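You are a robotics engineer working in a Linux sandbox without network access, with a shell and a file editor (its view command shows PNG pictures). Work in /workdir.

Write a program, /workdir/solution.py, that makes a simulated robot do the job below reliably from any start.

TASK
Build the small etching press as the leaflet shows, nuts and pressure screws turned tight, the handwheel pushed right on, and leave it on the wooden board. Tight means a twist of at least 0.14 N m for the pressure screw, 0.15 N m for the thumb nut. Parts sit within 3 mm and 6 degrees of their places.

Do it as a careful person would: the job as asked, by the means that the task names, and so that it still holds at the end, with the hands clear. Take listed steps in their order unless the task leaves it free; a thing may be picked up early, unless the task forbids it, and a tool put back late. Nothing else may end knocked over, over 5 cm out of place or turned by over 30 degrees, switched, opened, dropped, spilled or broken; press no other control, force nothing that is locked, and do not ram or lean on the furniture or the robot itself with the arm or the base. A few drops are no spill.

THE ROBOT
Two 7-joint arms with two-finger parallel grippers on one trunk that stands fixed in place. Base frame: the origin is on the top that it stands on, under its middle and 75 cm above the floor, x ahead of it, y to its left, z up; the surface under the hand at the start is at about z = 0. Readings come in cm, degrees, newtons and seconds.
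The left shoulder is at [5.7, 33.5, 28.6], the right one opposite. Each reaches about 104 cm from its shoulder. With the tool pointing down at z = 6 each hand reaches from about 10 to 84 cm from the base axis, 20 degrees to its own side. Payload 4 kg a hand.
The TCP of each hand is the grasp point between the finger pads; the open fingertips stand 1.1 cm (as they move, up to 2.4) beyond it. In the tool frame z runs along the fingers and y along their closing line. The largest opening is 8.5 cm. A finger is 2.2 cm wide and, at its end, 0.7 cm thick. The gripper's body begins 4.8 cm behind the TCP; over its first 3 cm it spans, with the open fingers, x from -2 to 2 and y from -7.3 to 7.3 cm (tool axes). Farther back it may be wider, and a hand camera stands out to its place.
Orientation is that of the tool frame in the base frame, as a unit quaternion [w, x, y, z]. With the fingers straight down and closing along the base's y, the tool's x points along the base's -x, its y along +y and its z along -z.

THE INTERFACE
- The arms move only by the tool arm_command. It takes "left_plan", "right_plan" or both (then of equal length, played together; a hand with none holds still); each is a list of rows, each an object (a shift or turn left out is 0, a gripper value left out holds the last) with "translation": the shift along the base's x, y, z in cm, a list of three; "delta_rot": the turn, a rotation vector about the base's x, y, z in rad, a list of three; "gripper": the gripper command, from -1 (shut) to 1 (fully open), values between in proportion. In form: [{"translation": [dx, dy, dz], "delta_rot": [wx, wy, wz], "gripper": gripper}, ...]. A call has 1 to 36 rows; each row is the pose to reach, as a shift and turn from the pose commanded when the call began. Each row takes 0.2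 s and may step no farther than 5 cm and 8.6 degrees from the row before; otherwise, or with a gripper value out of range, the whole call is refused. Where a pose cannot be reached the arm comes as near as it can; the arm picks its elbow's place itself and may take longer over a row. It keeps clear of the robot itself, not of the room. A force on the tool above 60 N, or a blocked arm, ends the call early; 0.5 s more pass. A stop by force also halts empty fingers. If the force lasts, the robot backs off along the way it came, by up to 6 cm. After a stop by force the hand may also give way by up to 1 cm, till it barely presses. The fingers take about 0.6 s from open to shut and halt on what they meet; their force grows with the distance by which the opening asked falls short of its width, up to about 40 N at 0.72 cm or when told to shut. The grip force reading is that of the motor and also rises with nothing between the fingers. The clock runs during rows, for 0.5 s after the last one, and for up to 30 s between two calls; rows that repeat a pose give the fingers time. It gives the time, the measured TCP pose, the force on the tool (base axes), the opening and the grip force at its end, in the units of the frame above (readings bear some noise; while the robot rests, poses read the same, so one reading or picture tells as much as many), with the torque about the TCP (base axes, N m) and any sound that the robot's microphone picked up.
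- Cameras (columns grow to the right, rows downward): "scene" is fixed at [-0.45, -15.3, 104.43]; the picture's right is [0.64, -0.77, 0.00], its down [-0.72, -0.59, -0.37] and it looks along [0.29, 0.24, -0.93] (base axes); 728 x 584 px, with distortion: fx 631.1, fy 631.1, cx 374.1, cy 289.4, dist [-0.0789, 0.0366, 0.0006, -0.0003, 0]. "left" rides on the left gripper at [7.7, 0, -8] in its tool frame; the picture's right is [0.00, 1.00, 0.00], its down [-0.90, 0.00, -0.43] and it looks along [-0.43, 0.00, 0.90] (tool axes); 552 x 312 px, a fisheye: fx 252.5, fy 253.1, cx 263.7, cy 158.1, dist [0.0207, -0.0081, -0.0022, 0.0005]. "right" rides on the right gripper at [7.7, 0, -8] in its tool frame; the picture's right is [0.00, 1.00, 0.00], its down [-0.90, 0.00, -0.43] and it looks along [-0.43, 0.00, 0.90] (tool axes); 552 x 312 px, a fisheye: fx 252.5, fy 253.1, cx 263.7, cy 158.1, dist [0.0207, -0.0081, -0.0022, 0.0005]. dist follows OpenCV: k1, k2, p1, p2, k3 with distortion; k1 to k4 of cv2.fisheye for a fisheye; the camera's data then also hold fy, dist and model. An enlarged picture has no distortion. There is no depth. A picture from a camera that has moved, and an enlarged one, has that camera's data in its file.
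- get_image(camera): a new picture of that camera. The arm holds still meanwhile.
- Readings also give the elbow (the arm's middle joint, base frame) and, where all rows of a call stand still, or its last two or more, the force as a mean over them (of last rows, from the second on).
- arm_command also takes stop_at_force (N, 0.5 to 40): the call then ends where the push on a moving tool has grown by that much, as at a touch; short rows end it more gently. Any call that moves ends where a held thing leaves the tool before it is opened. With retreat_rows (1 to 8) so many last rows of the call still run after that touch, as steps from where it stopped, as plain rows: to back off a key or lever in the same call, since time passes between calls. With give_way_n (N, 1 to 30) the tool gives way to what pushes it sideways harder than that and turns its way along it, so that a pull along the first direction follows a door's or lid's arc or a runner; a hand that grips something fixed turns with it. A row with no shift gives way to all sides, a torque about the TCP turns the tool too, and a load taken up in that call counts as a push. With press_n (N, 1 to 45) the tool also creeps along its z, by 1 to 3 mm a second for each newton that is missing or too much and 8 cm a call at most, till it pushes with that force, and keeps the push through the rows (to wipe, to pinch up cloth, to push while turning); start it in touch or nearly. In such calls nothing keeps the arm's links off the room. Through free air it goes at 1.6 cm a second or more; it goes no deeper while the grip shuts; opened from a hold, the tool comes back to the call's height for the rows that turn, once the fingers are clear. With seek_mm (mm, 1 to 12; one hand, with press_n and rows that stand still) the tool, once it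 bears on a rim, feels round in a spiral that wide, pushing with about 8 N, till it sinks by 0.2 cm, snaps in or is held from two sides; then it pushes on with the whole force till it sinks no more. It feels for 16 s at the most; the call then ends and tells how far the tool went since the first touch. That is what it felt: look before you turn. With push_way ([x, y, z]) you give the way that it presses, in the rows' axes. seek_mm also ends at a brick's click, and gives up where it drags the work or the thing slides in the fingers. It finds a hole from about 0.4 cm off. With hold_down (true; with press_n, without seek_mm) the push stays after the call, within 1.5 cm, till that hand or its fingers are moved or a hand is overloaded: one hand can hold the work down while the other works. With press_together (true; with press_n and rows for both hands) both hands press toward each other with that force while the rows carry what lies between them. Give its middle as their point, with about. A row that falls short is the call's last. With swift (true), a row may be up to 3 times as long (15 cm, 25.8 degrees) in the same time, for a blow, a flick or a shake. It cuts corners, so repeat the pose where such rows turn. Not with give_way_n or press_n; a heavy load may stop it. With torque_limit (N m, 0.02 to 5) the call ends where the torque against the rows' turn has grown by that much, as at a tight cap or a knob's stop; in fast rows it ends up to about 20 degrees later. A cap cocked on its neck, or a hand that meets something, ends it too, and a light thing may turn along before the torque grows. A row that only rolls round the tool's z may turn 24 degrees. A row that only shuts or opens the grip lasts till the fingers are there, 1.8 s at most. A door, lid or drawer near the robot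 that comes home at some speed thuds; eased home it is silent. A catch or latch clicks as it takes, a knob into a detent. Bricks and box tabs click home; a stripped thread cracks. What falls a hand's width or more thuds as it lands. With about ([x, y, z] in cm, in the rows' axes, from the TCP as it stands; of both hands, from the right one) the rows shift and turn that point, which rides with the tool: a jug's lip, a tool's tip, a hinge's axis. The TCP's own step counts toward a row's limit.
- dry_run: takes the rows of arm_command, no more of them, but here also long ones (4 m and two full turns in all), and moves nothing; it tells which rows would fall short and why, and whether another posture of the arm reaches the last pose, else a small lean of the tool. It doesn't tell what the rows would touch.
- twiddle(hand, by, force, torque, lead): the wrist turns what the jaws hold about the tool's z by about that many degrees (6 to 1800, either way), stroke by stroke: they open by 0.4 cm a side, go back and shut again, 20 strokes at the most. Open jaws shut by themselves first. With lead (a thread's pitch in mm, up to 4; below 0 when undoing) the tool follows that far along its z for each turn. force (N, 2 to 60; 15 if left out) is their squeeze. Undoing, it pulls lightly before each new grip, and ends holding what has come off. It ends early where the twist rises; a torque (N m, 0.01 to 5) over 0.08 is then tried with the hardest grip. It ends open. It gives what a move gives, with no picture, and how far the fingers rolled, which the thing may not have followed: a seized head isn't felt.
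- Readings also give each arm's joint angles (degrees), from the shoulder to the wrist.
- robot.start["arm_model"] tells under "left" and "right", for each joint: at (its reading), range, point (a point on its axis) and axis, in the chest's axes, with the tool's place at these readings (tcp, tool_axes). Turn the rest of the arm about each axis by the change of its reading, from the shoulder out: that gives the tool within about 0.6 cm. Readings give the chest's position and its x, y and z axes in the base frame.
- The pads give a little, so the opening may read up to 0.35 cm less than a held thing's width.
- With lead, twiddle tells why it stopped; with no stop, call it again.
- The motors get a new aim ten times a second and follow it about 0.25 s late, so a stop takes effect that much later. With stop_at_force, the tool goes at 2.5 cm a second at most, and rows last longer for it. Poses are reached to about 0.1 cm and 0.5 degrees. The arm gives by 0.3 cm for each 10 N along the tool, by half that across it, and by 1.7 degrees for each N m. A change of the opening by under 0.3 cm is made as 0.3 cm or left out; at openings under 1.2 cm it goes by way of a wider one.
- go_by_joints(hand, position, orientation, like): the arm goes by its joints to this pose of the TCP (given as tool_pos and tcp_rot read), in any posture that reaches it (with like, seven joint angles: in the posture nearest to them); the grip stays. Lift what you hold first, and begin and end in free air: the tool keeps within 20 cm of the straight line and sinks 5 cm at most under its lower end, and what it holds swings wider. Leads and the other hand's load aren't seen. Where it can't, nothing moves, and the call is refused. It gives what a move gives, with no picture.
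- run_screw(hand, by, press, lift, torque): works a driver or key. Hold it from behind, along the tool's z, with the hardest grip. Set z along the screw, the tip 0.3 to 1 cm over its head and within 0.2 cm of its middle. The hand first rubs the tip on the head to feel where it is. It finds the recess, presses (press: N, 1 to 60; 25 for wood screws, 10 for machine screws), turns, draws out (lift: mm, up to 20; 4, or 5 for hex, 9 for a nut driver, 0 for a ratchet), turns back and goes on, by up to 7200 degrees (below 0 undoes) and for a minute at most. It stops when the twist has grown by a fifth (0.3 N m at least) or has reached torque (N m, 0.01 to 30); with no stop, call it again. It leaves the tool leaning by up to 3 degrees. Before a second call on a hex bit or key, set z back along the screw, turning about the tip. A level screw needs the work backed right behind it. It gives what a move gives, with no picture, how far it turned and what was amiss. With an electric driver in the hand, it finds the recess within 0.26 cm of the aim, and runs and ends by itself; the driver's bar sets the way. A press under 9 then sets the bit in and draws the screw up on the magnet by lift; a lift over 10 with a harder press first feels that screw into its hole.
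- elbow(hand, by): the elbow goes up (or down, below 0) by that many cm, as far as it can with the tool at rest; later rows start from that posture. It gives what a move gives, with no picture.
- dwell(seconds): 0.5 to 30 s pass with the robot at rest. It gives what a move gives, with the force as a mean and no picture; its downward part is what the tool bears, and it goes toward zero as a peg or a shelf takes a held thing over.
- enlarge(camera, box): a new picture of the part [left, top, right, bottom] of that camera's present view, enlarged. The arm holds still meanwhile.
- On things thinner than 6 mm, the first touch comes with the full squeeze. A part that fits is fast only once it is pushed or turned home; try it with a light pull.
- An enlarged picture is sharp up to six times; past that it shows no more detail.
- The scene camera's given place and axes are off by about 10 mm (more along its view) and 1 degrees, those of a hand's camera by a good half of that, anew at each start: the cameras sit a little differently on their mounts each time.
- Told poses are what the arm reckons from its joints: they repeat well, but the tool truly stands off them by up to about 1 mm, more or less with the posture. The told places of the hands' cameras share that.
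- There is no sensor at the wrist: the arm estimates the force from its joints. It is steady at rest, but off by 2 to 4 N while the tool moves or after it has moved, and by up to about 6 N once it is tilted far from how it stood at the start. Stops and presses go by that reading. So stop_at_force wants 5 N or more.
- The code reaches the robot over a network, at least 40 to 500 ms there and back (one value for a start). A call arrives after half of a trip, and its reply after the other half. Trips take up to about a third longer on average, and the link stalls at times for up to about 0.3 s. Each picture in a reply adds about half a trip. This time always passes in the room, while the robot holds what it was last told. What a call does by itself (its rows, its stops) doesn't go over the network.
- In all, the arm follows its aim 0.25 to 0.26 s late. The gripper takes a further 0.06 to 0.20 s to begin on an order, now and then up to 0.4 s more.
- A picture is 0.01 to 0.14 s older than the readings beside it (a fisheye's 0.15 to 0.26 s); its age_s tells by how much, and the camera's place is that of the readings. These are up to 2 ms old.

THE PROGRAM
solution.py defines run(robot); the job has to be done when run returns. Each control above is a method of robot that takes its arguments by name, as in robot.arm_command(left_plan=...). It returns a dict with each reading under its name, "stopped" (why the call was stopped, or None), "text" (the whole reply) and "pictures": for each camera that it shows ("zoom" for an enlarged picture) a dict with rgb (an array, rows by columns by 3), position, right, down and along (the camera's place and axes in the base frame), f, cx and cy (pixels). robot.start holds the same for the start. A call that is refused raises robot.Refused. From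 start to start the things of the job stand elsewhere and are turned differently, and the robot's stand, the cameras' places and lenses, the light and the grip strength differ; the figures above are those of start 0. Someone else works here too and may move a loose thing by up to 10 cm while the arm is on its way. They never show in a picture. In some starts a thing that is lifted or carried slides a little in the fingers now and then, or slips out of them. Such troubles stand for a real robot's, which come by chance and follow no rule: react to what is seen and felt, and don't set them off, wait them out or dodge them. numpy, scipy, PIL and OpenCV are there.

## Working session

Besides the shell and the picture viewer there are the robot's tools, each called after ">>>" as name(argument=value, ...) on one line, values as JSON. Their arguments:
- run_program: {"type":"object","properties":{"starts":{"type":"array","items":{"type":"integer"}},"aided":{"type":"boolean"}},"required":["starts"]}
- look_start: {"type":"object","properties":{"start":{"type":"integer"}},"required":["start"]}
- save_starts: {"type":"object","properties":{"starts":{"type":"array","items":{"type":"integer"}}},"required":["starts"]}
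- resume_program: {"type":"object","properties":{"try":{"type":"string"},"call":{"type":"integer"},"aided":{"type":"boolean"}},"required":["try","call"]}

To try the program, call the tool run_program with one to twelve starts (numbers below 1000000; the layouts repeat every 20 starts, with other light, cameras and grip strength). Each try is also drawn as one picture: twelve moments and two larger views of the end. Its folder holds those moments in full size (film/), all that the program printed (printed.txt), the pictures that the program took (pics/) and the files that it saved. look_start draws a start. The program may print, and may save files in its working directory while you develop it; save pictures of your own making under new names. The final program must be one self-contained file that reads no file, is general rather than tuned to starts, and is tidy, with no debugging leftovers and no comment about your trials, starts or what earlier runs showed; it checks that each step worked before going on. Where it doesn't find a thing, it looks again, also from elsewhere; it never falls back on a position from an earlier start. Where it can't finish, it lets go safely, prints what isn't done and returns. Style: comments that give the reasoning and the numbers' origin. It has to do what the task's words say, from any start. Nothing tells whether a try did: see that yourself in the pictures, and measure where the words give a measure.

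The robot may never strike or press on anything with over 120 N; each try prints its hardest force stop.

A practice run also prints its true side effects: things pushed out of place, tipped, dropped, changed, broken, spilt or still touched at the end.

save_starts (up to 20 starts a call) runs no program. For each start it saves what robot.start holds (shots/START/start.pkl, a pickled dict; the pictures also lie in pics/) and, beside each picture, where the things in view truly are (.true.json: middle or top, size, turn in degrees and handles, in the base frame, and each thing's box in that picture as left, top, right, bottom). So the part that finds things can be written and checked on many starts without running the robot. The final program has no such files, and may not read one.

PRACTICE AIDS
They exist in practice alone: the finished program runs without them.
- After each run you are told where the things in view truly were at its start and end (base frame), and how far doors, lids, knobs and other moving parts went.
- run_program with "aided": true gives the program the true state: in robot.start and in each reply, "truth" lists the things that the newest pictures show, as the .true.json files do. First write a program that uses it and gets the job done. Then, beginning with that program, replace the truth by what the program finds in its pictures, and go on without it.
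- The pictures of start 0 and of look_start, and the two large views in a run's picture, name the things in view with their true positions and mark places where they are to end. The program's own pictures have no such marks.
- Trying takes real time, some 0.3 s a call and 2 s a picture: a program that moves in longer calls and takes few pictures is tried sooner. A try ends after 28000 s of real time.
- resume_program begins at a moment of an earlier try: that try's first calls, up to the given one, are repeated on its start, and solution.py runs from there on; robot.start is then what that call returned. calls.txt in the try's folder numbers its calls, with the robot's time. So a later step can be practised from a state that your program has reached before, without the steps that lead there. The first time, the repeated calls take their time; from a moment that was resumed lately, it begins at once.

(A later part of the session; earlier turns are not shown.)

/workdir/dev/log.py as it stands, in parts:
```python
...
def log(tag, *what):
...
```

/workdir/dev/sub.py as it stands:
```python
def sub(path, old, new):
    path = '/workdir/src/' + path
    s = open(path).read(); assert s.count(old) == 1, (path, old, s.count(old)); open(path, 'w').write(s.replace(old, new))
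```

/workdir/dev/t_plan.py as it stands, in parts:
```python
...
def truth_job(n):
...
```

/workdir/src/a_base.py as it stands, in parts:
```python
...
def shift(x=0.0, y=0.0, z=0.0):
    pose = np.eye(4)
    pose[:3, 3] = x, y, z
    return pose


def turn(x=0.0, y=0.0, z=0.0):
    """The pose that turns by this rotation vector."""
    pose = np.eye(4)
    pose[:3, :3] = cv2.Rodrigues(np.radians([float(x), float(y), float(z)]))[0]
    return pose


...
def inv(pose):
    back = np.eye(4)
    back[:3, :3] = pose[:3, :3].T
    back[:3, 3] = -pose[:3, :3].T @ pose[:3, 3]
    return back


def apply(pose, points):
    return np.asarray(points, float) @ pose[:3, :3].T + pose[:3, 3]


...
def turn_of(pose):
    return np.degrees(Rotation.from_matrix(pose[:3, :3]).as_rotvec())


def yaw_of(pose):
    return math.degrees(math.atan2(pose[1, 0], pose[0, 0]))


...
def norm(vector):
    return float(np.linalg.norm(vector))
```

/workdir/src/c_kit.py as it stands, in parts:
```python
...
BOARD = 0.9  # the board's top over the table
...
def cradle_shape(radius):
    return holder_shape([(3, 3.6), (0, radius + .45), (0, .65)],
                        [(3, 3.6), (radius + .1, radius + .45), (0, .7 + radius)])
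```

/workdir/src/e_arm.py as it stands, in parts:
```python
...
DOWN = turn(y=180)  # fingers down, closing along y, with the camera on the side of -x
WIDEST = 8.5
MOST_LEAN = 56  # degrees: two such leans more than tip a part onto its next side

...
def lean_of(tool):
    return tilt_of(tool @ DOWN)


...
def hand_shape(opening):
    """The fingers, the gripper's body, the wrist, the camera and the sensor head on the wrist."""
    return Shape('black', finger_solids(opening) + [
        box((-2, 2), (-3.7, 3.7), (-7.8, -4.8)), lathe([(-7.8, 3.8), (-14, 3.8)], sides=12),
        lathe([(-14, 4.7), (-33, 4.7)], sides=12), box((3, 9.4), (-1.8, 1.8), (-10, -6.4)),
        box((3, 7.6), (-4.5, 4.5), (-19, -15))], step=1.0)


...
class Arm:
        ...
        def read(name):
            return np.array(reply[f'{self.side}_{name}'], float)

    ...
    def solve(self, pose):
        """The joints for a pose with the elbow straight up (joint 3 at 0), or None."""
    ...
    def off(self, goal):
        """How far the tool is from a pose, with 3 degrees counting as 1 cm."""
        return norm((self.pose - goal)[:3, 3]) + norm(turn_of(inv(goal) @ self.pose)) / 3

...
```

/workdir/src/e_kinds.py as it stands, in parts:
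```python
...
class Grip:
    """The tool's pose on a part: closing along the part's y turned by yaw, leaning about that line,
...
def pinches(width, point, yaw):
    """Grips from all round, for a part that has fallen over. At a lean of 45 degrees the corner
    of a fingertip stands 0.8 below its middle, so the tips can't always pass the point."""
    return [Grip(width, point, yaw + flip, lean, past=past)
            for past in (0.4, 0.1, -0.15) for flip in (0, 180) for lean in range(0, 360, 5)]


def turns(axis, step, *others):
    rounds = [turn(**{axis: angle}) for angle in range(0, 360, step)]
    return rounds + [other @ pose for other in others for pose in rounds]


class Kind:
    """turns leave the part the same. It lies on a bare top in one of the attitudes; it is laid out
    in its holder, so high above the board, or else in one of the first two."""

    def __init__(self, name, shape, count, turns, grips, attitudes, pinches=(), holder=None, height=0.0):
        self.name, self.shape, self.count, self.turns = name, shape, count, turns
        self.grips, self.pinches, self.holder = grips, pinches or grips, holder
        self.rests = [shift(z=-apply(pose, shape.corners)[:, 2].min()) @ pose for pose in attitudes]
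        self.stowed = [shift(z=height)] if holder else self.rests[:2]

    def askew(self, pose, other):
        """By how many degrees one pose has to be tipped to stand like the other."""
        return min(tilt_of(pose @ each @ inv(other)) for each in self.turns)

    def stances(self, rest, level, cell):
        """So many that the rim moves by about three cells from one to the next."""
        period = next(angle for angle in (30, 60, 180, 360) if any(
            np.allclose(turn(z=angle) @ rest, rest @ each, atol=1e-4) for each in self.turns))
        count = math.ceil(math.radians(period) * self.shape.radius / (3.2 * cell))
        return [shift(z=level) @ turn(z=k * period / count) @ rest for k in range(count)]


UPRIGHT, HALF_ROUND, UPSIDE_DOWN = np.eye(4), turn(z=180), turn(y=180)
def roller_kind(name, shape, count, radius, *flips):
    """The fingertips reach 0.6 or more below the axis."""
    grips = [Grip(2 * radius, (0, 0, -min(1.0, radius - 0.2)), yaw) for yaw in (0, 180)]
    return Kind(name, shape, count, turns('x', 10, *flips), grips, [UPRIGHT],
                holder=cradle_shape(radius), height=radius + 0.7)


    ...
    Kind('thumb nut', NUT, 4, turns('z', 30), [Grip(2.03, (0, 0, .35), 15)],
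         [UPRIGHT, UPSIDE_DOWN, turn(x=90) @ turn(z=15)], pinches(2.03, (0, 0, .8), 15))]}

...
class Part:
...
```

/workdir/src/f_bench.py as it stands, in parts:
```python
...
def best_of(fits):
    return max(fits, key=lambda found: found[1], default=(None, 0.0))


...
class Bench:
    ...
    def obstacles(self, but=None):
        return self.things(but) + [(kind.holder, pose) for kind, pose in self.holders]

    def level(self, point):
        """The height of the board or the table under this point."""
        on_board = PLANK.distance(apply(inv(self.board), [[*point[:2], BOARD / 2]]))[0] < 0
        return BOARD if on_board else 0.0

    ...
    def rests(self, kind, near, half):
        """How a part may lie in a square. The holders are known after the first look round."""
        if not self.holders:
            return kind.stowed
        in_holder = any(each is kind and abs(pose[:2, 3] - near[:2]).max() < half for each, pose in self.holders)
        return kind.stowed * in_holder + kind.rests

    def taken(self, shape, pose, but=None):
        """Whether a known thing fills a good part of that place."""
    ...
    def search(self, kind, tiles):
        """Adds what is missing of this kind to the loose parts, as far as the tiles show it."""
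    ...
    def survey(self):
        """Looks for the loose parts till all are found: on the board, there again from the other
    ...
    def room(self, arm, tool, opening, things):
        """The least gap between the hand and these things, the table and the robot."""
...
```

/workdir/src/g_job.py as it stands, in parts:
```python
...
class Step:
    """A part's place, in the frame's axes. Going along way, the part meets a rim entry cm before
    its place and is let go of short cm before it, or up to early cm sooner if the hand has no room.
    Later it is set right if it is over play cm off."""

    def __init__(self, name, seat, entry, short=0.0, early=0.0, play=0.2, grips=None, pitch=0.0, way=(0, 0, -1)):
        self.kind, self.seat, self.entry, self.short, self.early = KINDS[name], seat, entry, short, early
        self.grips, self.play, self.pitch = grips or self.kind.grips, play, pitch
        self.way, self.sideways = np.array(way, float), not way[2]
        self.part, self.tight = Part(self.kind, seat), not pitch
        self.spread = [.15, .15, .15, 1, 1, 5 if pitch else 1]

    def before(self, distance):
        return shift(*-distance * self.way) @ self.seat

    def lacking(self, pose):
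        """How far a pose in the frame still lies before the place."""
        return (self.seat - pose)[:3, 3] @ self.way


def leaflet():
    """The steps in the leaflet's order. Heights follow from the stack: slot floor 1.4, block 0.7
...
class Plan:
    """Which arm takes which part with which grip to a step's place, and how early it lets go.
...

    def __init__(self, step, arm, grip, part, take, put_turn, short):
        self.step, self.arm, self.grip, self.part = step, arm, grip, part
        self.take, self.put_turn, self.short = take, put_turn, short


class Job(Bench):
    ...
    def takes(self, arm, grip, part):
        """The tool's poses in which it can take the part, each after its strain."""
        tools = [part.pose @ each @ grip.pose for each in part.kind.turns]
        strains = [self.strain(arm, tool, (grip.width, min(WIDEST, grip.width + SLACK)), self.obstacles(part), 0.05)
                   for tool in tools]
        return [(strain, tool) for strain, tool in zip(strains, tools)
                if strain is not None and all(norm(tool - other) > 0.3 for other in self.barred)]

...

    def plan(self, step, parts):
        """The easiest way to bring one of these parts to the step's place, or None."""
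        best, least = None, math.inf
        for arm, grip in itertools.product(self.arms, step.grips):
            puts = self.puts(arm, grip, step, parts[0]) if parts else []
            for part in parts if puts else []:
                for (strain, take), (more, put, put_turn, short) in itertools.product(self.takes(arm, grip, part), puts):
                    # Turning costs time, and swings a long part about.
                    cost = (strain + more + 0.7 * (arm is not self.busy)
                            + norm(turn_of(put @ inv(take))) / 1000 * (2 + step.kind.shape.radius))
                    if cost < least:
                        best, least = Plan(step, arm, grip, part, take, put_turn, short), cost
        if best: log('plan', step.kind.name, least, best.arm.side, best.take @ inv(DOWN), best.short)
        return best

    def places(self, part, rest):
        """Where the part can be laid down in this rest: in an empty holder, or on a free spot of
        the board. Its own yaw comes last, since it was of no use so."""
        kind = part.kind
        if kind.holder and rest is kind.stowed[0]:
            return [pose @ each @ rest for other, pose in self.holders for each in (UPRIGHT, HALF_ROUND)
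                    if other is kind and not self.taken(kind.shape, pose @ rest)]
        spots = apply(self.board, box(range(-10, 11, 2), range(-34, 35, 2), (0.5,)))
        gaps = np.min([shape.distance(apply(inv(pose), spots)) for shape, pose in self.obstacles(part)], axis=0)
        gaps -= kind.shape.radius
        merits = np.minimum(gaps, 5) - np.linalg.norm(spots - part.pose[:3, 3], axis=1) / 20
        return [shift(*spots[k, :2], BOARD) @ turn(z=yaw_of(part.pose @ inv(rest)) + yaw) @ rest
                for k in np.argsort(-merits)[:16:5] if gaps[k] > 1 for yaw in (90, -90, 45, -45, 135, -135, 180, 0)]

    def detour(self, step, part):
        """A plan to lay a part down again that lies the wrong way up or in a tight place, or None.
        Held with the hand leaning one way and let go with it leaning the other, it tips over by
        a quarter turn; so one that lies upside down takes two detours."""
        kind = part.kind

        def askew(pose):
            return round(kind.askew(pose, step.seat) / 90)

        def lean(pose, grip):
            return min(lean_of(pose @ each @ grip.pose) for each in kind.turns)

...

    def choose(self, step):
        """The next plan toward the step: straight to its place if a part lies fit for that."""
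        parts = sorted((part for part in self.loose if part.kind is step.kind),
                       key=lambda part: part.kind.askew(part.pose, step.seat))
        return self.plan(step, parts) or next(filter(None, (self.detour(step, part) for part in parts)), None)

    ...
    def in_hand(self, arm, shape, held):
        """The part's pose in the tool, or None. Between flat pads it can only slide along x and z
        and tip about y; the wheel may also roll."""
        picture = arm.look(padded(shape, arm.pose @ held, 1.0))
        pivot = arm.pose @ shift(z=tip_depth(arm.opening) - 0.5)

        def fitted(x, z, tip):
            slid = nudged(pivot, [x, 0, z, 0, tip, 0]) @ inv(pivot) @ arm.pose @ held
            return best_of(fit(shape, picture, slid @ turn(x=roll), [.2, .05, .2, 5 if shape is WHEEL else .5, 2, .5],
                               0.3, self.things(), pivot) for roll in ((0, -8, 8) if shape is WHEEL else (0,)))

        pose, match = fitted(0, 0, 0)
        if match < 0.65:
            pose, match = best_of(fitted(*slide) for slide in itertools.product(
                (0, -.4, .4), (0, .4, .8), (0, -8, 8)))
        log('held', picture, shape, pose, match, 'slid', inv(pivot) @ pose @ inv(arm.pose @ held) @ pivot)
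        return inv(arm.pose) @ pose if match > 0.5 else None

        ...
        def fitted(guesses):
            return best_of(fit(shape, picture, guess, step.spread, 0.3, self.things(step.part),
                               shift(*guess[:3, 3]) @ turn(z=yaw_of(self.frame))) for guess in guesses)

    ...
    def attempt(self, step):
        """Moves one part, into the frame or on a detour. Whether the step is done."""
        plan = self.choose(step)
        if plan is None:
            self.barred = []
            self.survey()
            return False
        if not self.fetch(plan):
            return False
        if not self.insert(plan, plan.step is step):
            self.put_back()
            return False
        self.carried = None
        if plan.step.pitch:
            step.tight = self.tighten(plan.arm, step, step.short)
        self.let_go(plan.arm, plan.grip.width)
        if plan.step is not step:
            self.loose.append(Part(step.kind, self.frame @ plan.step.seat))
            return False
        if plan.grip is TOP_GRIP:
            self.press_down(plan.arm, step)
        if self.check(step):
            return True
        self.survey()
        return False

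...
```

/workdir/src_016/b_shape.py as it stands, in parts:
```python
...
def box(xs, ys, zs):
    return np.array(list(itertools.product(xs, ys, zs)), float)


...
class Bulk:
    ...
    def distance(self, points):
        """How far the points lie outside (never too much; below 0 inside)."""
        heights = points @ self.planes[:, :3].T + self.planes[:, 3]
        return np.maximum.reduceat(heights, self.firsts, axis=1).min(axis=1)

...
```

```bash
cd /workdir && cat dev/log.py dev/x_7.py dev/env.py dev/t_detour.py dev/t_plan.py dev/lg.sh dev/mont.py dev/sub.py
```

```text
# ---- development only ----
import pickle, time as _time
from PIL import Image
np.set_printoptions(suppress=True, linewidth=170, precision=3)
_N = [0]
def overlay(picture, items):
    im = np.clip(picture.rgb, 0, 255).astype(np.uint8).copy()
    for shape, pose in items:
        _, px, _ = edges_in(picture, shape, inv(picture.pose) @ pose, [(picture.fingers, picture.tool)], 500)
        for u in px:
            cv2.circle(im, (int(u[0] * 16), int(u[1] * 16)), 10, (255, 0, 255), -1, cv2.LINE_AA, 4)
    return im
def pstr(p):
    return f'{np.round(p[:3,3],3)} {np.round(turn_of(p),2)}'
def log(tag, *what):
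    out, items, pic = [], [], None
    what = list(what)
    while what:
        w = what.pop(0)
        if isinstance(w, Picture): pic = w
        elif isinstance(w, Shape): items.append((w, what[0]))
        elif isinstance(w, np.ndarray) and w.shape == (4, 4): out.append(pstr(w))
        elif isinstance(w, float): out.append(f'{w:.3f}')
        else: out.append(str(w))
    if pic is not None:
        _N[0] += 1
        name = f'v{_N[0]:03d}_{tag.replace(" ", "_")}'
        Image.fromarray(overlay(pic, items)).save(name + '.jpg', quality=88)
        pickle.dump(dict(data=dict(rgb=pic.rgb, f=pic.focal, cx=pic.centre[0], cy=pic.centre[1]), pose=pic.pose, tool=pic.tool,
                         opening=pic.opening, poses=[p for _, p in items]), open(name + '.pkl', 'wb'))
        out.append('-> ' + name)
    note(f'[{_CALLS[0]}|{_CALLS[1]:.0f}s]', tag, *out)
def note(*a):
    with open('log.txt', 'a') as f: print(*a, file=f)
_CALLS = [0, 0.0]
_look = Arm.look
def _look2(self, *a, **k):
    p = _look(self, *a, **k); p.opening = self.opening; return p
Arm.look = _look2
_pinit = Picture.__init__
def _pinit2(self, data, pose):
    _pinit(self, data, pose); self.rgb = data['rgb']
Picture.__init__ = _pinit2
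class Spy:
    def __init__(s, r): s._r = r; s.start = r.start; s.Refused = r.Refused
    def __getattr__(s, n):
        f = getattr(s._r, n)
        def g(**k):
            _CALLS[0] += 1
            try: r = f(**k)
            except s.Refused as e:
                note('REFUSED', n, e); raise
            _CALLS[1] = r.get('time_s', _CALLS[1]) if isinstance(r, dict) else _CALLS[1]
            t = r.get('text', '')
            extra = [l for l in t.splitlines() if l.strip() and not l.startswith(('time_s', 'left_', 'right_', 'chest', 'left joints allow', 'right joints allow'))]
            if n not in ('enlarge', 'get_image') and extra: note(f'   <{_CALLS[0]} {n}>', ' | '.join(extra)[:600])
            return r
        return g
def st(arm, tag=''):
    r = arm.reply
    log(tag, arm.side, np.round(arm.pose[:3, 3], 2), np.round(turn_of(arm.pose @ inv(DOWN)), 2), 'F', arm.force, 'M', r[arm.side + '_moment'], 'w', arm.opening, r[arm.side + '_grasp_force'])
def save_state(job, k):
    pickle.dump(dict(k=k, mounts=[a.mount for a in job.arms], frame=job.frame, board=job.board, busy=job.busy.side,
        holders=[(k.name, p) for k, p in job.holders], loose=[(p.kind.name, p.pose) for p in job.loose], built=[(p.kind.name, p.pose) for p in job.built]), open(f'state{k}.pkl', 'wb'))
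    note(f'STATE {k} after call {_CALLS[0]}')
def load_state(job, path):
    d = pickle.load(open(path, 'rb'))
    for a, m in zip(job.arms, d['mounts']):
        a.mount = m
        if a.side == d['busy']: job.busy = a
    job.frame, job.board = d['frame'], d['board']
    job.loose = [Part(KINDS[n], p) for n, p in d['loose']]; job.built = [Part(KINDS[n], p) for n, p in d['built']]
    job.holders = [(KINDS[n], p) for n, p in d.get('holders', [])]
    if not job.holders:
        d0 = pickle.load(open(path[:path.rindex('state')] + 'state0.pkl', 'rb'))
        job.holders = [(KINDS[n], p @ inv(KINDS[n].stowed[0])) for n, p in d0['loose'] if KINDS[n].holder]
    return d['k']
class _Start:
    def __init__(s, r, n):
        s._r = r; s.Refused = r.Refused; s.start = pickle.load(open(f'/workdir/shots/{n}/start.pkl', 'rb'))
    def __getattr__(s, n): return getattr(s._r, n)
def resumed(robot, n, path):
    job = Job(Spy(_Start(robot, n))); k = load_state(job, path)
    r = job.robot.dwell(seconds=0.5)
    for a in job.arms: a.note(r)
    return job, k
_TRUTH = {}
def truth(job):
    r = job.robot.get_image(camera='scene')
    Image.fromarray(r['pictures']['scene']['rgb']).save(f'scene{_CALLS[0]}.jpg')
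    for t in r.get('truth') or []: note('   TRUTH', t['name'], t.get('centre', t.get('top')), t.get('yaw'), t.get('tilt'))
_tighten = Job.tighten
def tighten(self, arm, step, lacking):
    ok = _tighten(self, arm, step, lacking)
    if len(self.built) in (11, 15):
        for tq in (0.3, 0.38, 0.46, 0.54):
            rolled, tight = arm.twiddle(45, step.pitch, tq)
            pose, match = self.measure(arm, step, (0,))
            log('RAMP', tq, rolled, tight, wrap(yaw_of(pose), 30))
    return ok
Job.tighten = tighten
def run(robot):
    job = Job(Spy(robot)); steps = leaflet()
    try:
        job.prepare()
        for k, step in enumerate(steps):
            save_state(job, k); job.do(step)
            if k in (8, 17): log('bed', job.check(steps[5], here=False))
        save_state(job, 18)
        job.park(job.busy)
        print('done')
    except Exception as e:
        import traceback; note(traceback.format_exc()); print('FAILED', len(job.built), repr(e))
        truth(job)
import pickle,time,glob,sys,os,json
for _f in sorted(glob.glob('/workdir/src/[a-y]_*.py')): exec(compile(open(_f).read(),_f,'exec'))
np.set_printoptions(suppress=True,linewidth=170,precision=3)
class FakeRobot:
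    class Refused(Exception): pass
    def __init__(s,n): s.start=pickle.load(open(f'/workdir/shots/{n}/start.pkl','rb'))
exec(compile(open('/workdir/dev/log.py').read(),'log.py','exec'))
def load(p):
    d=pickle.load(open(p,'rb')); pic=Picture(d['data'],d['pose']); pic.tool=d['tool']; pic.opening=d['opening']; pic.fingers=Bulk(finger_solids(d['opening'])); pic.poses=d['poses']; return pic
def sheet(ims,out='/tmp/a.png',cols=3):
    h=max(i.shape[0] for i in ims);w=max(i.shape[1] for i in ims)
    W=np.zeros((h*((len(ims)+cols-1)//cols),w*cols,3),np.uint8)
    for k,i in enumerate(ims): W[(k//cols)*h:(k//cols)*h+i.shape[0],(k%cols)*w:(k%cols)*w+i.shape[1]]=i
    Image.fromarray(W).save(out)
src=open('/workdir/dev/t_plan.py').read().split("if __name__")[0]; exec(src)
n=int(sys.argv[1]); rng=np.random.default_rng(int(sys.argv[2]))
steps=leaflet()
for k, rest in ((0,2),(0,3),(0,1),(7,2),(7,3),(9,1),(11,1),(11,2),(15,0),(15,1),(17,2),(3,0),(0,0)):
    job=truth_job(n); job.busy=job.arms[0]
    for s in steps[:k]:
        cands=[p for p in job.loose if p.kind is s.kind and s.kind.askew(p.pose,s.seat)<45]; job.loose.remove(cands[0]); job.built.append(s.part)
    s=steps[k]; kind=s.kind
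    mine=[p for p in job.loose if p.kind is kind]; origin=min(mine,key=lambda p:kind.askew(p.pose,s.seat)).pose[:3,3]
    for p in mine: job.loose.remove(p)
    while True:
        xy=origin[:2]+rng.uniform(-7,7,2)
        pose=shift(*xy,job.level(xy))@turn(z=rng.uniform(0,360))@kind.rests[rest]
        if min(sh.distance(apply(inv(at)@pose,kind.shape.points)).min() for sh,at in job.obstacles())>0.2: break
    job.loose.append(Part(kind,pose)); out=[]; t=time.time()
    for _ in range(5):
        p=job.choose(s)
        if p is None: out.append('NONE'); break
        if p.step is s: out.append('direct '+p.arm.side[0]); break
        put=job.frame@p.step.seat
        out.append(f'{p.arm.side[0]} w{p.grip.width} past{p.grip.past} lean {lean_of(p.take):.0f}/{lean_of(put@p.put_turn@p.grip.pose):.0f} -> {put[:2,3].round(0)} askew {kind.askew(put,s.seat):.0f};')
        job.loose.remove(p.part); job.loose.append(Part(kind,put)); job.busy=p.arm
    print(kind.name,rest,xy.round(0),*out,f'{time.time()-t:.0f}s',flush=True)
exec(open('/workdir/dev/env.py').read())
os.chdir('/tmp')
def things(n):
    return json.load(open(f'/workdir/shots/{n}/pics/000_scene.true.json'))['things']
def truth_job(n):
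    job = Job(FakeRobot(n)); load_state(job, '/tmp/state0.pkl')
    th = things(n)
    b = [t for t in th if t['name']=='wooden board']
    c = np.array(b[0]['top'][:2]) if b else np.array([32.8,-3.9])
    d = shift(*(c - (32.8, 11.1)), 0)
    job.frame = d @ job.frame; job.board = d @ job.board
    for p in job.loose: p.pose = d @ p.pose
    job.holders = [(k, d @ p) for k, p in job.holders]
    for name in ('thumb nut', 'bearing block'):
        mine = [p for p in job.loose if p.kind.name == name]
        true = [t for t in th if t['name'] == name]
        odd = [t for t in true if min(norm(p.pose[:2,3]-t['centre'][:2]) for p in mine) > 1]
        left = [p for p in mine if true and min(norm(p.pose[:2,3]-t['centre'][:2]) for t in true) > 1]
        left = [min(left, key=lambda p: norm(p.pose[:2,3]-c-(5.1,-13.6)))] if name=='thumb nut' else left
        for t, p in zip(odd, left):
            p.pose = shift(*t['centre'][:2], p.pose[2,3]) @ turn(z=t['yaw']+90) @ (turn(y=180) if t['tilt']>90 else np.eye(4))
    return job
if __name__ == '__main__':
  for n in map(int, sys.argv[1:]):
    job = truth_job(n); out = []
    for s in leaflet():
        p = job.choose(s)
        if p is None: out.append('NONE:' + s.kind.name); job.built.append(s.part); continue
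        out.append(p.arm.side[0] + ('' if p.step is s else '!DETOUR') + (f'{p.short:.1f}' if p.short != s.short else '') + (f'/{p.grip.lean}' if p.grip.lean else ''))
        job.loose.remove(p.part); job.built.append(s.part); job.busy = p.arm
    print(n, job.frame[:2,3], *out, flush=True)
#!/bin/bash
# usage: lg.sh run_dir  -> log without tracebacks and truth
grep -v 'TRUTH\|^    \|^  File\|^Traceback' /workdir/runs/$1/log.txt | sed 's/  */ /g; s/\[ /[/g; s/ \]/]/g' | cut -c1-${2:-260}
import sys
from PIL import Image, ImageDraw
def mont(fs,out,cols=2,scale=1):
    ims=[Image.open(f).convert('RGB') for f in fs]
    if scale!=1: ims=[i.resize((int(i.width*scale),int(i.height*scale)),Image.LANCZOS) for i in ims]
    w=max(i.width for i in ims);h=max(i.height for i in ims)
    W=Image.new('RGB',(w*cols,h*((len(ims)+cols-1)//cols)))
    for k,i in enumerate(ims):
        ImageDraw.Draw(i).text((3,3),fs[k].split('/')[-1],fill=(255,0,255))
        W.paste(i,((k%cols)*w,(k//cols)*h))
    W.save(out)
if __name__=='__main__':
    mont(sys.argv[4:],sys.argv[1],int(sys.argv[2]),float(sys.argv[3]))
def sub(path, old, new):
    path = '/workdir/src/' + path
    s = open(path).read(); assert s.count(old) == 1, (path, old, s.count(old)); open(path, 'w').write(s.replace(old, new))
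```

```bash
cd /workdir && ls shots runs | head -80; ls /tmp/state0.pkl; python3 - <<'E'
exec(open('/workdir/dev/t_plan.py').read().split("if __name__")[0])
job=truth_job(0)
print(job.board[:3,3], yaw_of(job.board), job.frame[:3,3], yaw_of(job.frame))
for p in job.loose: print(p.kind.name, (inv(job.board)@p.pose)[:3,3], turn_of(inv(job.board)@p.pose).round())
E
```

```text
runs:
002_start0
003_start0
004_start0
005_start0
005_start1
005_start10
005_start13
005_start4
005_start9
006_start0
007_start1
007_start11
007_start3
007_start9
008_start0
009_start0
010_start0
011_start0
012_start0
013_start0
014_start20
014_start21
014_start22
014_start23
014_start24
014_start25
014_start26
014_start27
014_start28
014_start29
014_start30
014_start31
015_start23
015_start25
015_start26
016_start32
016_start33
016_start34
016_start35
016_start36
016_start37
016_start38
016_start39
016_start40
016_start41
016_start44
016_start49
017_start0
018_start0

shots:
0
1
10
11
12
13
14
15
16
17
18
19
2
3
4
5
6
7
8
9
/tmp/state0.pkl
[33.363  9.2    0.899] 0.0006113254414717576 [31.814 11.11   0.9  ] -0.058724476786075945
bed [ 7.957 25.56   1.159] [ 0. -0. -0.]
upper roller [ -4.507 -20.047   2.493] [-0. -0. -0.]
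lower roller [-6.504 23.97   2.098] [-0.  0. -0.]
guide roller [-6.484 35.967  1.499] [ 0. -0. -0.]
guide roller [-6.473 30.982  1.497] [-0.  0. -0.]
handwheel [ -9.534 -30.079   3.988] [-0.  0.  0.]
bridge [ 11.621 -16.57    1.093] [-0. -0. -0.]
bridge [ 11.673 -27.719   1.099] [ 0. -0. -0.]
pressure screw [ -1.533 -27.092  -0.001] [ 0.  0. 26.]
pressure screw [ -1.536 -33.09   -0.001] [ 0. -0.  0.]
bearing block [-10.526  16.466   0.8  ] [ 0.  0. -0.]
bearing block [-3.518 16.44   0.798] [-0.  0. -0.]
bearing block [ -3.573 -12.592   0.801] [   0. -180.    0.]
bearing block [-10.491 -12.585   0.8  ] [  -1. -180.   -0.]
thumb nut [  6.672 -30.393  -0.001] [ 0. -0.  0.]
thumb nut [  4.542 -11.718   0.   ] [ 0. -0.  0.]
thumb nut [  6.63  -19.234   0.001] [-0. -0. -0.]
thumb nut [  6.679 -24.793  -0.   ] [ 0. -0.  0.]
```

View /workdir/start0/pics/000_scene.png

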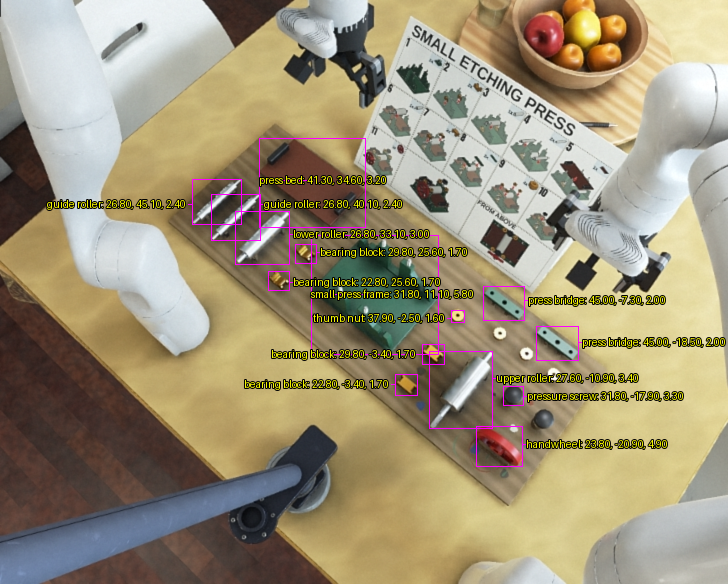

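```bash
cd /workdir && python3 - <<'E'
import re
exec(open('dev/sub.py').read())
s=open('src/g_job.py').read()
a=s.index('    def plan(self, step, parts):'); b=s.index('    def choose(self, step):')
new='''    def plan(self, step, parts):
        """The easiest way to bring one of these parts to the step's place, or None."""
        plans = []
        for arm, grip in itertools.product(self.arms, step.grips):
            puts = self.puts(arm, grip, step, parts[0]) if parts else []
            for part in parts if puts else []:
                for (strain, take), (more, put, put_turn, short) in itertools.product(self.takes(arm, grip, part), puts):
                    # Turning costs time, and swings a long part about.
                    cost = (strain + more + 0.7 * (arm is not self.busy)
                            + norm(turn_of(put @ inv(take))) / 1000 * (2 + step.kind.shape.radius))
                    plans.append(Plan(step, arm, grip, part, take, put_turn, short, cost))
        return min(plans, key=lambda plan: plan.cost, default=None)

    def places(self, part, in_holder):
        """Where the part can be laid down: in an empty holder, or on the freest spots of the board."""
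        kind = part.kind
        if in_holder:
            return [pose @ each for other, pose in self.holders for each in (UPRIGHT, HALF_ROUND)
                    if other is kind and not self.taken(kind.shape, pose @ kind.stowed[0])]
        spots = apply(self.board, box(range(-11, 12), range(-35, 36), (0.5,)))
        gaps = np.min([shape.distance(apply(inv(pose), spots)) for shape, pose in self.obstacles(part)], axis=0)
        chosen = []
        for k in np.argsort(-gaps):
            if gaps[k] > kind.shape.radius + 0.5 and all(norm(spots[k] - spot) > 7 for spot in chosen):
                chosen.append(spots[k])
        return [shift(*spot[:2], BOARD) @ turn(z=yaw) for spot in chosen[:5] for yaw in range(0, 360, 30)]

    def layings(self, part, rest, in_holder):
        """The grips with which the part can be taken and laid down in this rest, best first; each
        with the part's pose when it is let go of, and when it has settled."""
        kind, found = part.kind, []
        for grip in kind.pinches:
            held = settled = min((rest @ each for each in kind.turns), key=lambda pose: lean_of(pose @ grip.pose))
            if lean_of(held @ grip.pose) > 30 and not in_holder:
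                # It falls the last 15 degrees by itself: a nut, the least steady, rights itself from 27.
                axis = np.cross((held @ grip.pose)[:3, 2], (0, 0, -1))
                held = grounded(kind.shape, turn(*15 * axis / (norm(axis) + 1e-9)) @ held)
            leans = [min(lean_of(part.pose @ each @ grip.pose) for each in kind.turns), lean_of(held @ grip.pose)]
            if max(leans) < MOST_LEAN and apply(held @ grip.pose, hand_shape(round(grip.width, 1)).corners)[:, 2].min() > 0.1:
                # The place to lay it down can be chosen, so the greater lean had better be there.
                found.append((leans[0] + leans[1] / 2 - 60 * grip.past, grip, held, settled))
        found.sort(key=lambda laying: laying[0])
        return (laying[1:] for laying in found if any(self.takes(arm, laying[1], part) for arm in self.arms))

    def detour(self, step, part, only_tipping=False):
        """A plan to lay a part down again that lies the wrong way up or in a tight place, or None.
        Held with the hand leaning one way and let go with it leaning the other, it tips over by
        a quarter turn; so one that lies upside down takes two detours."""
        kind = part.kind

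        def askew(pose):
            return round(kind.askew(pose, step.seat) / 90)

        def leads_on(plan):
            before, part.pose = part.pose, self.frame @ plan.step.part.pose
            onward = self.plan(step, [part]) or self.detour(step, part, only_tipping=True)
            part.pose = before
            return onward is not None

        for rest in sorted(kind.stowed * bool(kind.holder) + kind.rests, key=askew):
            if askew(rest) + only_tipping > askew(part.pose):
                break
            in_holder = bool(kind.holder) and rest is kind.stowed[0]
            entry = kind.holder.corners[:, 2].max() if in_holder else 0.5
            places = [inv(self.frame) @ place for place in self.places(part, in_holder)]
            for grip, held, settled in itertools.islice(self.layings(part, rest, in_holder), 12 if in_holder else 4):
                plans = [self.plan(Step(kind.name, place @ held, entry, grips=[grip], settled=place @ settled), [part])
                         for place in places]
                for plan in sorted(filter(None, plans), key=lambda plan: plan.cost)[:4]:
                    if leads_on(plan):
                        return plan
        return None

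'''
s=s[:a]+new+s[b:]
open('src/g_job.py','w').write(s)
sub('g_job.py','''    Later it is set right if it is over play cm off."""

    def __init__(self, name, seat, entry, short=0.0, early=0.0, play=0.2, grips=None, pitch=0.0, way=(0, 0, -1)):''','''    Later it is set right if it is over play cm off. On a detour it may go on to settle otherwise."""

    def __init__(self, name, seat, entry, short=0.0, early=0.0, play=0.2, grips=None, pitch=0.0,
                 way=(0, 0, -1), settled=None):''')
sub('g_job.py',"self.part, self.tight = Part(self.kind, seat), not pitch","self.part, self.tight = Part(self.kind, seat if settled is None else settled), not pitch")
sub('g_job.py','''    def __init__(self, step, arm, grip, part, take, put_turn, short):
        self.step, self.arm, self.grip, self.part = step, arm, grip, part
        self.take, self.put_turn, self.short = take, put_turn, short
''','''    def __init__(self, step, arm, grip, part, take, put_turn, short, cost):
        self.step, self.arm, self.grip, self.part = step, arm, grip, part
        self.take, self.put_turn, self.short, self.cost = take, put_turn, short, cost
''')
sub('g_job.py',"self.loose.append(Part(step.kind, self.frame @ plan.step.seat))","self.loose.append(Part(step.kind, self.frame @ plan.step.part.pose))")
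sub('g_job.py',"""        if plan is None:
            self.barred = []
            self.survey()
            return False
""","""        if plan is None:
            self.barred = []
            self.survey()
            return False
        log('plan', step.kind.name, plan.cost, plan.arm.side, plan.take @ inv(DOWN), plan.short, *(['DETOUR', self.frame @ plan.step.seat] * (plan.step is not step)))
""")
sub('e_kinds.py',"self.rests = [shift(z=-apply(pose, shape.corners)[:, 2].min()) @ pose for pose in attitudes]","self.rests = [grounded(shape, pose) for pose in attitudes]")
sub('e_kinds.py','''class Kind:''','''def grounded(shape, pose):
    """The pose moved up or down till the shape stands on the level 0."""
    return shift(z=-apply(pose, shape.corners)[:, 2].min()) @ pose


class Kind:''')
sub('e_kinds.py',"for past in (0.4, 0.1, -0.15)","for past in (0.4, 0.2, 0.0, -0.15)")
sub('e_kinds.py','''    grips = [Grip(2 * radius, (0, 0, -min(1.0, radius - 0.2)), yaw) for yaw in (0, 180)]
    return Kind(name, shape, count, turns('x', 10, *flips), grips, [UPRIGHT],
                holder=cradle_shape(radius), height=radius + 0.7)''','''    grips = [Grip(2 * radius, (x, 0, -min(1.0, radius - 0.2)), yaw) for x in (0, -2.5, 2.5) for yaw in (0, 180)]
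    return Kind(name, shape, count, turns('x', 10, *flips), grips[:2], [UPRIGHT], grips,
                cradle_shape(radius), radius + 0.7)''')
sub('e_kinds.py',"pinches(2.03, (0, 0, .8), 15)","pinches(2.03, (0, 0, .85), 15)")
sub('e_arm.py',"MOST_LEAN = 56  # degrees: two such leans more than tip a part onto its next side","MOST_LEAN = 61  # degrees: any flatter, and the wrist would sweep over the parts at under 4 cm")
E
sed -i 's/put=job.frame@p.step.seat$/put=job.frame@p.step.seat; land=job.frame@p.step.part.pose/; s/Part(kind,put))/Part(kind,land))/' dev/t_detour.py
export OMP_NUM_THREADS=1; (timeout 560 python3 dev/t_detour.py 0 1 > /tmp/d0.txt 2>&1 &) ; timeout 560 python3 dev/t_detour.py 1 2 > /tmp/d1.txt 2>&1; sleep 5; cat /tmp/d0.txt /tmp/d1.txt
```

```text
bearing block 2 [29. 23.] r w3.2 past-0.15 lean 15/60 -> [44. 20.] askew 15; direct r 3s
bearing block 3 [27. 24.] r w1.65 past0.2 lean 20/55 -> [30. 26.] askew 15; direct r 2s
bearing block 1 [16. 29.] r w3.2 past0.0 lean 20/55 -> [30. 26.] askew 105; r w3.2 past-0.15 lean 15/60 -> [44. 20.] askew 15; direct r 5s
bearing block 2 [20.  1.] l w3.2 past0.0 lean 25/50 -> [35. 35.] askew 15; direct l 1s
bearing block 3 [22. -9.] l w1.65 past0.2 lean 20/55 -> [35. 35.] askew 15; direct l 1s
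bridge 1 [ 51. -15.] NONE 5s
thumb nut 1 [ 37. -26.] l w2.03 past0.0 lean 15/60 -> [30. 26.] askew 105; l w2.03 past0.0 lean 20/55 -> [37. 25.] askew 15; direct l 18s
thumb nut 2 [ 40. -27.] l w2.03 past0.2 lean 35/40 -> [35. 35.] askew 15; direct l 10s
pressure screw 0 [ 28. -24.] NONE 37s
pressure screw 1 [ 37. -13.] l w2.9 past0.4 lean 30/60 -> [ 32. -24.] askew 0; direct l 3s
handwheel 2 [ 21. -28.] l w8.0 past0.2 lean 30/60 -> [ 24. -21.] askew 0; direct l 4s
guide roller 0 [32. 47.] NONE 10s
bearing block 0 [21. 26.] direct r 1s
bearing block 2 [14. 13.] r w3.2 past0.0 lean 30/45 -> [18. 16.] askew 15; direct r 3s
bearing block 3 [12. 17.] r w1.65 past0.4 lean 35/40 -> [17. 16.] askew 15; direct r 2s
bearing block 1 [13.  9.] l w3.2 past0.0 lean 20/55 -> [38.  3.] askew 105; l w3.2 past0.0 lean 25/50 -> [ 24. -13.] askew 15; direct l 5s
bearing block 2 [ 20. -13.] l w3.2 past-0.15 lean 15/60 -> [30. 25.] askew 15; direct r 1s
bearing block 3 [ 17. -11.] l w1.65 past0.0 lean 15/60 -> [30. 25.] askew 15; direct r 1s
bridge 1 [ 42. -22.] NONE 11s
thumb nut 1 [ 34. -36.] r w2.03 past0.0 lean 15/60 -> [30. 25.] askew 105; l w2.03 past0.2 lean 35/40 -> [30. 25.] askew 15; direct r 23s
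thumb nut 2 [ 35. -26.] l w2.03 past0.0 lean 20/55 -> [24. 16.] askew 15; direct r 5s
pressure screw 0 [ 24. -22.] l w2.9 past-0.15 lean 35/50 -> [ 27. -28.] askew 0; direct l 21s
pressure screw 1 [ 30. -33.] r w2.9 past0.2 lean 30/60 -> [ 27. -28.] askew 0; direct l 7s
handwheel 2 [ 13. -37.] NONE 30s
guide roller 0 [21. 41.] NONE 3s
bearing block 0 [22. 14.] direct r 1s
```

```bash
cd /workdir && cat > /tmp/dbg.py <<'E'
src=open('/workdir/dev/t_plan.py').read().split("if __name__")[0]; exec(src)
n=int(sys.argv[1]); rng=np.random.default_rng(int(sys.argv[2]))
steps=leaflet()
for k, rest in ((0,2),(0,3),(0,1),(7,2),(7,3),(9,1),(11,1),(11,2),(15,0),(15,1),(17,2),(3,0),(0,0)):
    job=truth_job(n); job.busy=job.arms[0]
    for s in steps[:k]:
        cands=[p for p in job.loose if p.kind is s.kind and s.kind.askew(p.pose,s.seat)<45]; job.loose.remove(cands[0]); job.built.append(s.part)
    s=steps[k]; kind=s.kind
    mine=[p for p in job.loose if p.kind is kind]; origin=min(mine,key=lambda p:kind.askew(p.pose,s.seat)).pose[:3,3]
    for p in mine: job.loose.remove(p)
    while True:
        xy=origin[:2]+rng.uniform(-7,7,2)
        pose=shift(*xy,job.level(xy))@turn(z=rng.uniform(0,360))@kind.rests[rest]
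        if min(sh.distance(apply(inv(at)@pose,kind.shape.points)).min() for sh,at in job.obstacles())>0.2: break
    part=Part(kind,pose); job.loose.append(part)
    if (k,rest) in ((3,0),(15,0),(17,2),(9,1)):
        print(kind.name,xy,yaw_of(pose))
        seen=0
        for grip in kind.pinches:
            for each in kind.turns:
                tool=pose@each@grip.pose
                if lean_of(tool)<(5 if k==3 else 45) and grip.past in (0,):
                    if seen%(1 if k==3 else 3)==0 and seen<24: print('  ',grip.lean,round(lean_of(tool)),[(a.solve(tool) is not None, round(job.room(a,tool,grip.width+1.2,[]),2),round(job.room(a,tool,min(8.5,grip.width+1.2),job.obstacles(part)),2)) for a in job.arms])
                    seen+=1
E
export OMP_NUM_THREADS=1; python3 /tmp/dbg.py 0 1 | sed 's/np.float64//g' | cut -c1-100 | awk 'NR<50' > /tmp/o1 & python3 /tmp/dbg.py 1 2 | sed 's/np.float64//g' | cut -c1-100 >/tmp/o2; wait; paste /tmp/o1 /tmp/o2 | column -t -s$'\t' | cut -c1-170
```

```text
bash: column: command not found
```

```bash
cd /workdir && cat /tmp/o1 | sed 's/[()]//g'; echo; cat /tmp/o2 | sed 's/[()]//g'
```

```text
bridge [ 51.499 -15.371] -165.15833200292366
   50 40 [True, -2.38, -2.41, False, -2.38, -2.41]
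   55 35 [False, -13.21, -13.21, True, -13.21, -13.21]
   65 25 [True, -2.72, -2.75, False, -2.72, -2.75]
   70 20 [False, -10.44, -10.44, True, -10.44, -10.44]
   80 10 [True, -3.04, -3.06, False, -3.04, -3.06]
   85 5 [True, -7.44, -7.44, True, -7.44, -7.44]
   95 5 [True, -3.32, -3.33, False, -3.32, -3.33]
   100 10 [True, -4.04, -4.04, True, -4.04, -4.04]
pressure screw [ 27.509 -23.75 ] -47.76637244023468
   30 44 [False, -8.71, -8.71, False, -6.21, -6.21]
   35 45 [True, -8.79, -8.79, False, -6.53, -6.53]
   40 41 [True, -9.42, -9.42, False, -6.92, -6.92]
   45 38 [True, -7.62, -7.62, False, -5.19, -5.19]
   50 35 [True, -5.49, -5.49, False, -3.73, -3.73]
   55 33 [True, -4.16, -4.16, False, -2.18, -2.18]
   60 31 [True, -3.03, -3.03, False, -0.53, -0.53]
   65 29 [True, -1.28, -1.28, False, 0.21, -0.28]
handwheel [ 20.665 -27.78 ] -127.54047759301878
   50 40 [False, -5.63, -5.63, False, -3.56, -3.56]
   50 40 [True, 0.59, 0.29, True, 0.59, 0.29]
   55 35 [False, -6.06, -6.06, False, -3.56, -3.56]
   55 35 [True, 0.69, 0.43, True, 0.69, 0.43]
   60 30 [False, -6.06, -6.06, False, -3.56, -3.56]
   60 30 [True, 0.8, 0.52, True, 0.8, 0.52]
   65 25 [True, -6.06, -6.06, False, -3.56, -3.56]
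   65 25 [True, 0.9, 0.62, True, 0.9, 0.62]
guide roller [32.021 47.017] -68.30123324173233
   0.0 0 [True, 0.26, -0.31, False, 0.26, -0.31]
   0.0 0 [True, 0.26, -0.31, False, 0.26, -0.31]
   0.0 0 [True, 0.26, -0.31, False, 0.26, -0.31]
   0.0 0 [True, 0.26, -0.31, False, 0.26, -0.31]
   0.0 0 [True, 1.16, 1.13, False, 1.16, 1.13]
   0.0 0 [True, 0.26, -0.22, False, 0.26, -0.22]
   0.0 0 [True, 1.16, 1.13, False, 1.16, 1.13]
   0.0 0 [True, 0.26, -0.22, False, 0.26, -0.22]
   0.0 0 [True, 0.26, -0.22, False, 0.26, -0.22]
   0.0 0 [True, 1.16, 1.13, False, 1.16, 1.13]
   0.0 0 [True, 0.26, -0.22, False, 0.26, -0.22]
   0.0 0 [True, 1.16, 1.13, False, 1.16, 1.13]

bridge [ 41.9   -21.974] -114.09666396853493
   50 40 [False, -0.42, -0.41, False, -0.42, -0.41]
   55 35 [True, -2.89, -2.85, True, -2.89, -2.85]
   65 25 [False, -0.51, -0.49, True, -0.51, -0.49]
   70 20 [True, -1.86, -1.83, True, -1.86, -1.83]
   80 10 [True, -0.7, -0.68, True, -0.7, -0.68]
   85 5 [True, -0.93, -0.9, True, -0.93, -0.9]
   95 5 [True, -0.93, -0.9, True, -0.93, -0.9]
   100 10 [True, -0.7, -0.68, True, -0.7, -0.68]
pressure screw [ 24.284 -21.952] 173.87947556609276
   30 44 [True, 0.86, -1.62, True, 0.86, -1.62]
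   35 45 [True, -0.27, -1.64, True, -0.27, -1.64]
   40 41 [True, -0.2, -1.57, True, -0.2, -1.57]
   45 38 [True, -0.12, -1.2, True, -0.12, -1.2]
   50 35 [True, -0.04, -0.63, True, -0.04, -0.63]
   55 33 [True, 0.04, -0.14, True, 0.04, -0.14]
   60 31 [True, 0.13, -0.15, True, 0.13, -0.15]
   65 29 [True, 0.21, -0.15, True, 0.21, -0.15]
handwheel [ 13.238 -37.338] -107.29818850104378
   50 40 [False, -4.1, -3.93, False, -4.1, -3.93]
   50 40 [True, -6.16, -5.98, False, -6.16, -5.98]
   55 35 [False, -4.18, -4.02, False, -4.18, -4.02]
   55 35 [True, -6.4, -6.05, False, -6.4, -6.05]
   60 30 [False, -4.43, -4.45, False, -4.43, -4.45]
   60 30 [True, -6.41, -6.06, False, -6.41, -6.06]
   65 25 [False, -4.89, -4.89, False, -4.89, -4.89]
   65 25 [True, -6.38, -6.06, False, -6.38, -6.06]
guide roller [21.268 40.736] -59.33404631077928
   0.0 0 [False, 0.26, 0.26, False, 0.26, 0.26]
   0.0 0 [False, 0.26, 0.26, False, 0.26, 0.26]
   0.0 0 [False, 0.26, 0.26, False, 0.26, 0.26]
   0.0 0 [False, 0.26, 0.26, False, 0.26, 0.26]
   0.0 0 [False, 0.26, 0.26, False, 0.26, 0.26]
   0.0 0 [False, 0.26, 0.26, False, 0.26, 0.26]
   0.0 0 [False, 0.26, 0.26, False, 0.26, 0.26]
   0.0 0 [False, 0.26, 0.26, False, 0.26, 0.26]
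   0.0 0 [False, 0.26, 0.26, False, 0.26, 0.26]
   0.0 0 [False, 0.26, 0.26, False, 0.26, 0.26]
   0.0 0 [False, 0.26, 0.26, False, 0.26, 0.26]
   0.0 0 [False, 0.26, 0.26, False, 0.26, 0.26]
```

```bash
cd /workdir && python3 - <<'E'
exec(open('dev/sub.py').read())
sub('e_kinds.py','''    grips = [Grip(2 * radius, (x, 0, -min(1.0, radius - 0.2)), yaw) for x in (0, -2.5, 2.5) for yaw in (0, 180)]
    return Kind(name, shape, count, turns('x', 10, *flips), grips[:2], [UPRIGHT], grips,
                cradle_shape(radius), radius + 0.7)''','''    grips = [Grip(2 * radius, (0, 0, -min(1.0, radius - 0.2)), yaw) for yaw in (0, 180)]
    others = [Grip(2 * radius, (x, 0, 0), yaw, lean, past=0.3)
              for x in (0, -2.5, 2.5) for yaw in (0, 180) for lean in (0, -20, 20)]
    return Kind(name, shape, count, turns('x', 10, *flips), grips, [UPRIGHT], others,
                cradle_shape(radius), radius + 0.7)''')
sub('g_job.py','''        pose, match = fitted(0, 0, 0)
        if match < 0.65:
            pose, match = best_of(fitted(*slide) for slide in itertools.product(
                (0, -.4, .4), (0, .4, .8), (0, -8, 8)))
''','''        pose, match = fitted(0, 0, 0)
        if match < 0.85:
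            slid, better = best_of(fitted(*slide) for slide in itertools.product((0, -.4, .4), (0, .4, .8), (0, -8, 8)))
            pose, match = (slid, better) if better > match + 0.05 else (pose, match)
''')
E
grep -h ' held ' runs/016_start*/log.txt | sed 's/  */ /g; s/\[ /[/g' | awk '{print}' | python3 -c "
import sys,re
rows=[]
for l in sys.stdin:
    m=re.search(r'\] ([\d.]+) slid (\[.*?\]) (\[.*?\]) -> (\S+)',l)
    rows.append((float(m[1]),m[2],m[3],m[4]))
rows.sort()
print(len(rows))
import numpy as np
print(np.percentile([r[0] for r in rows],[5,25,50,75,95]))
for r in rows[:25]: print(r)
"
```

```text
Traceback (most recent call last):
  File "<string>", line 6, in <module>
    rows.append((float(m[1]),m[2],m[3],m[4]))
                       ~^^^
TypeError: 'NoneType' object is not subscriptable
```

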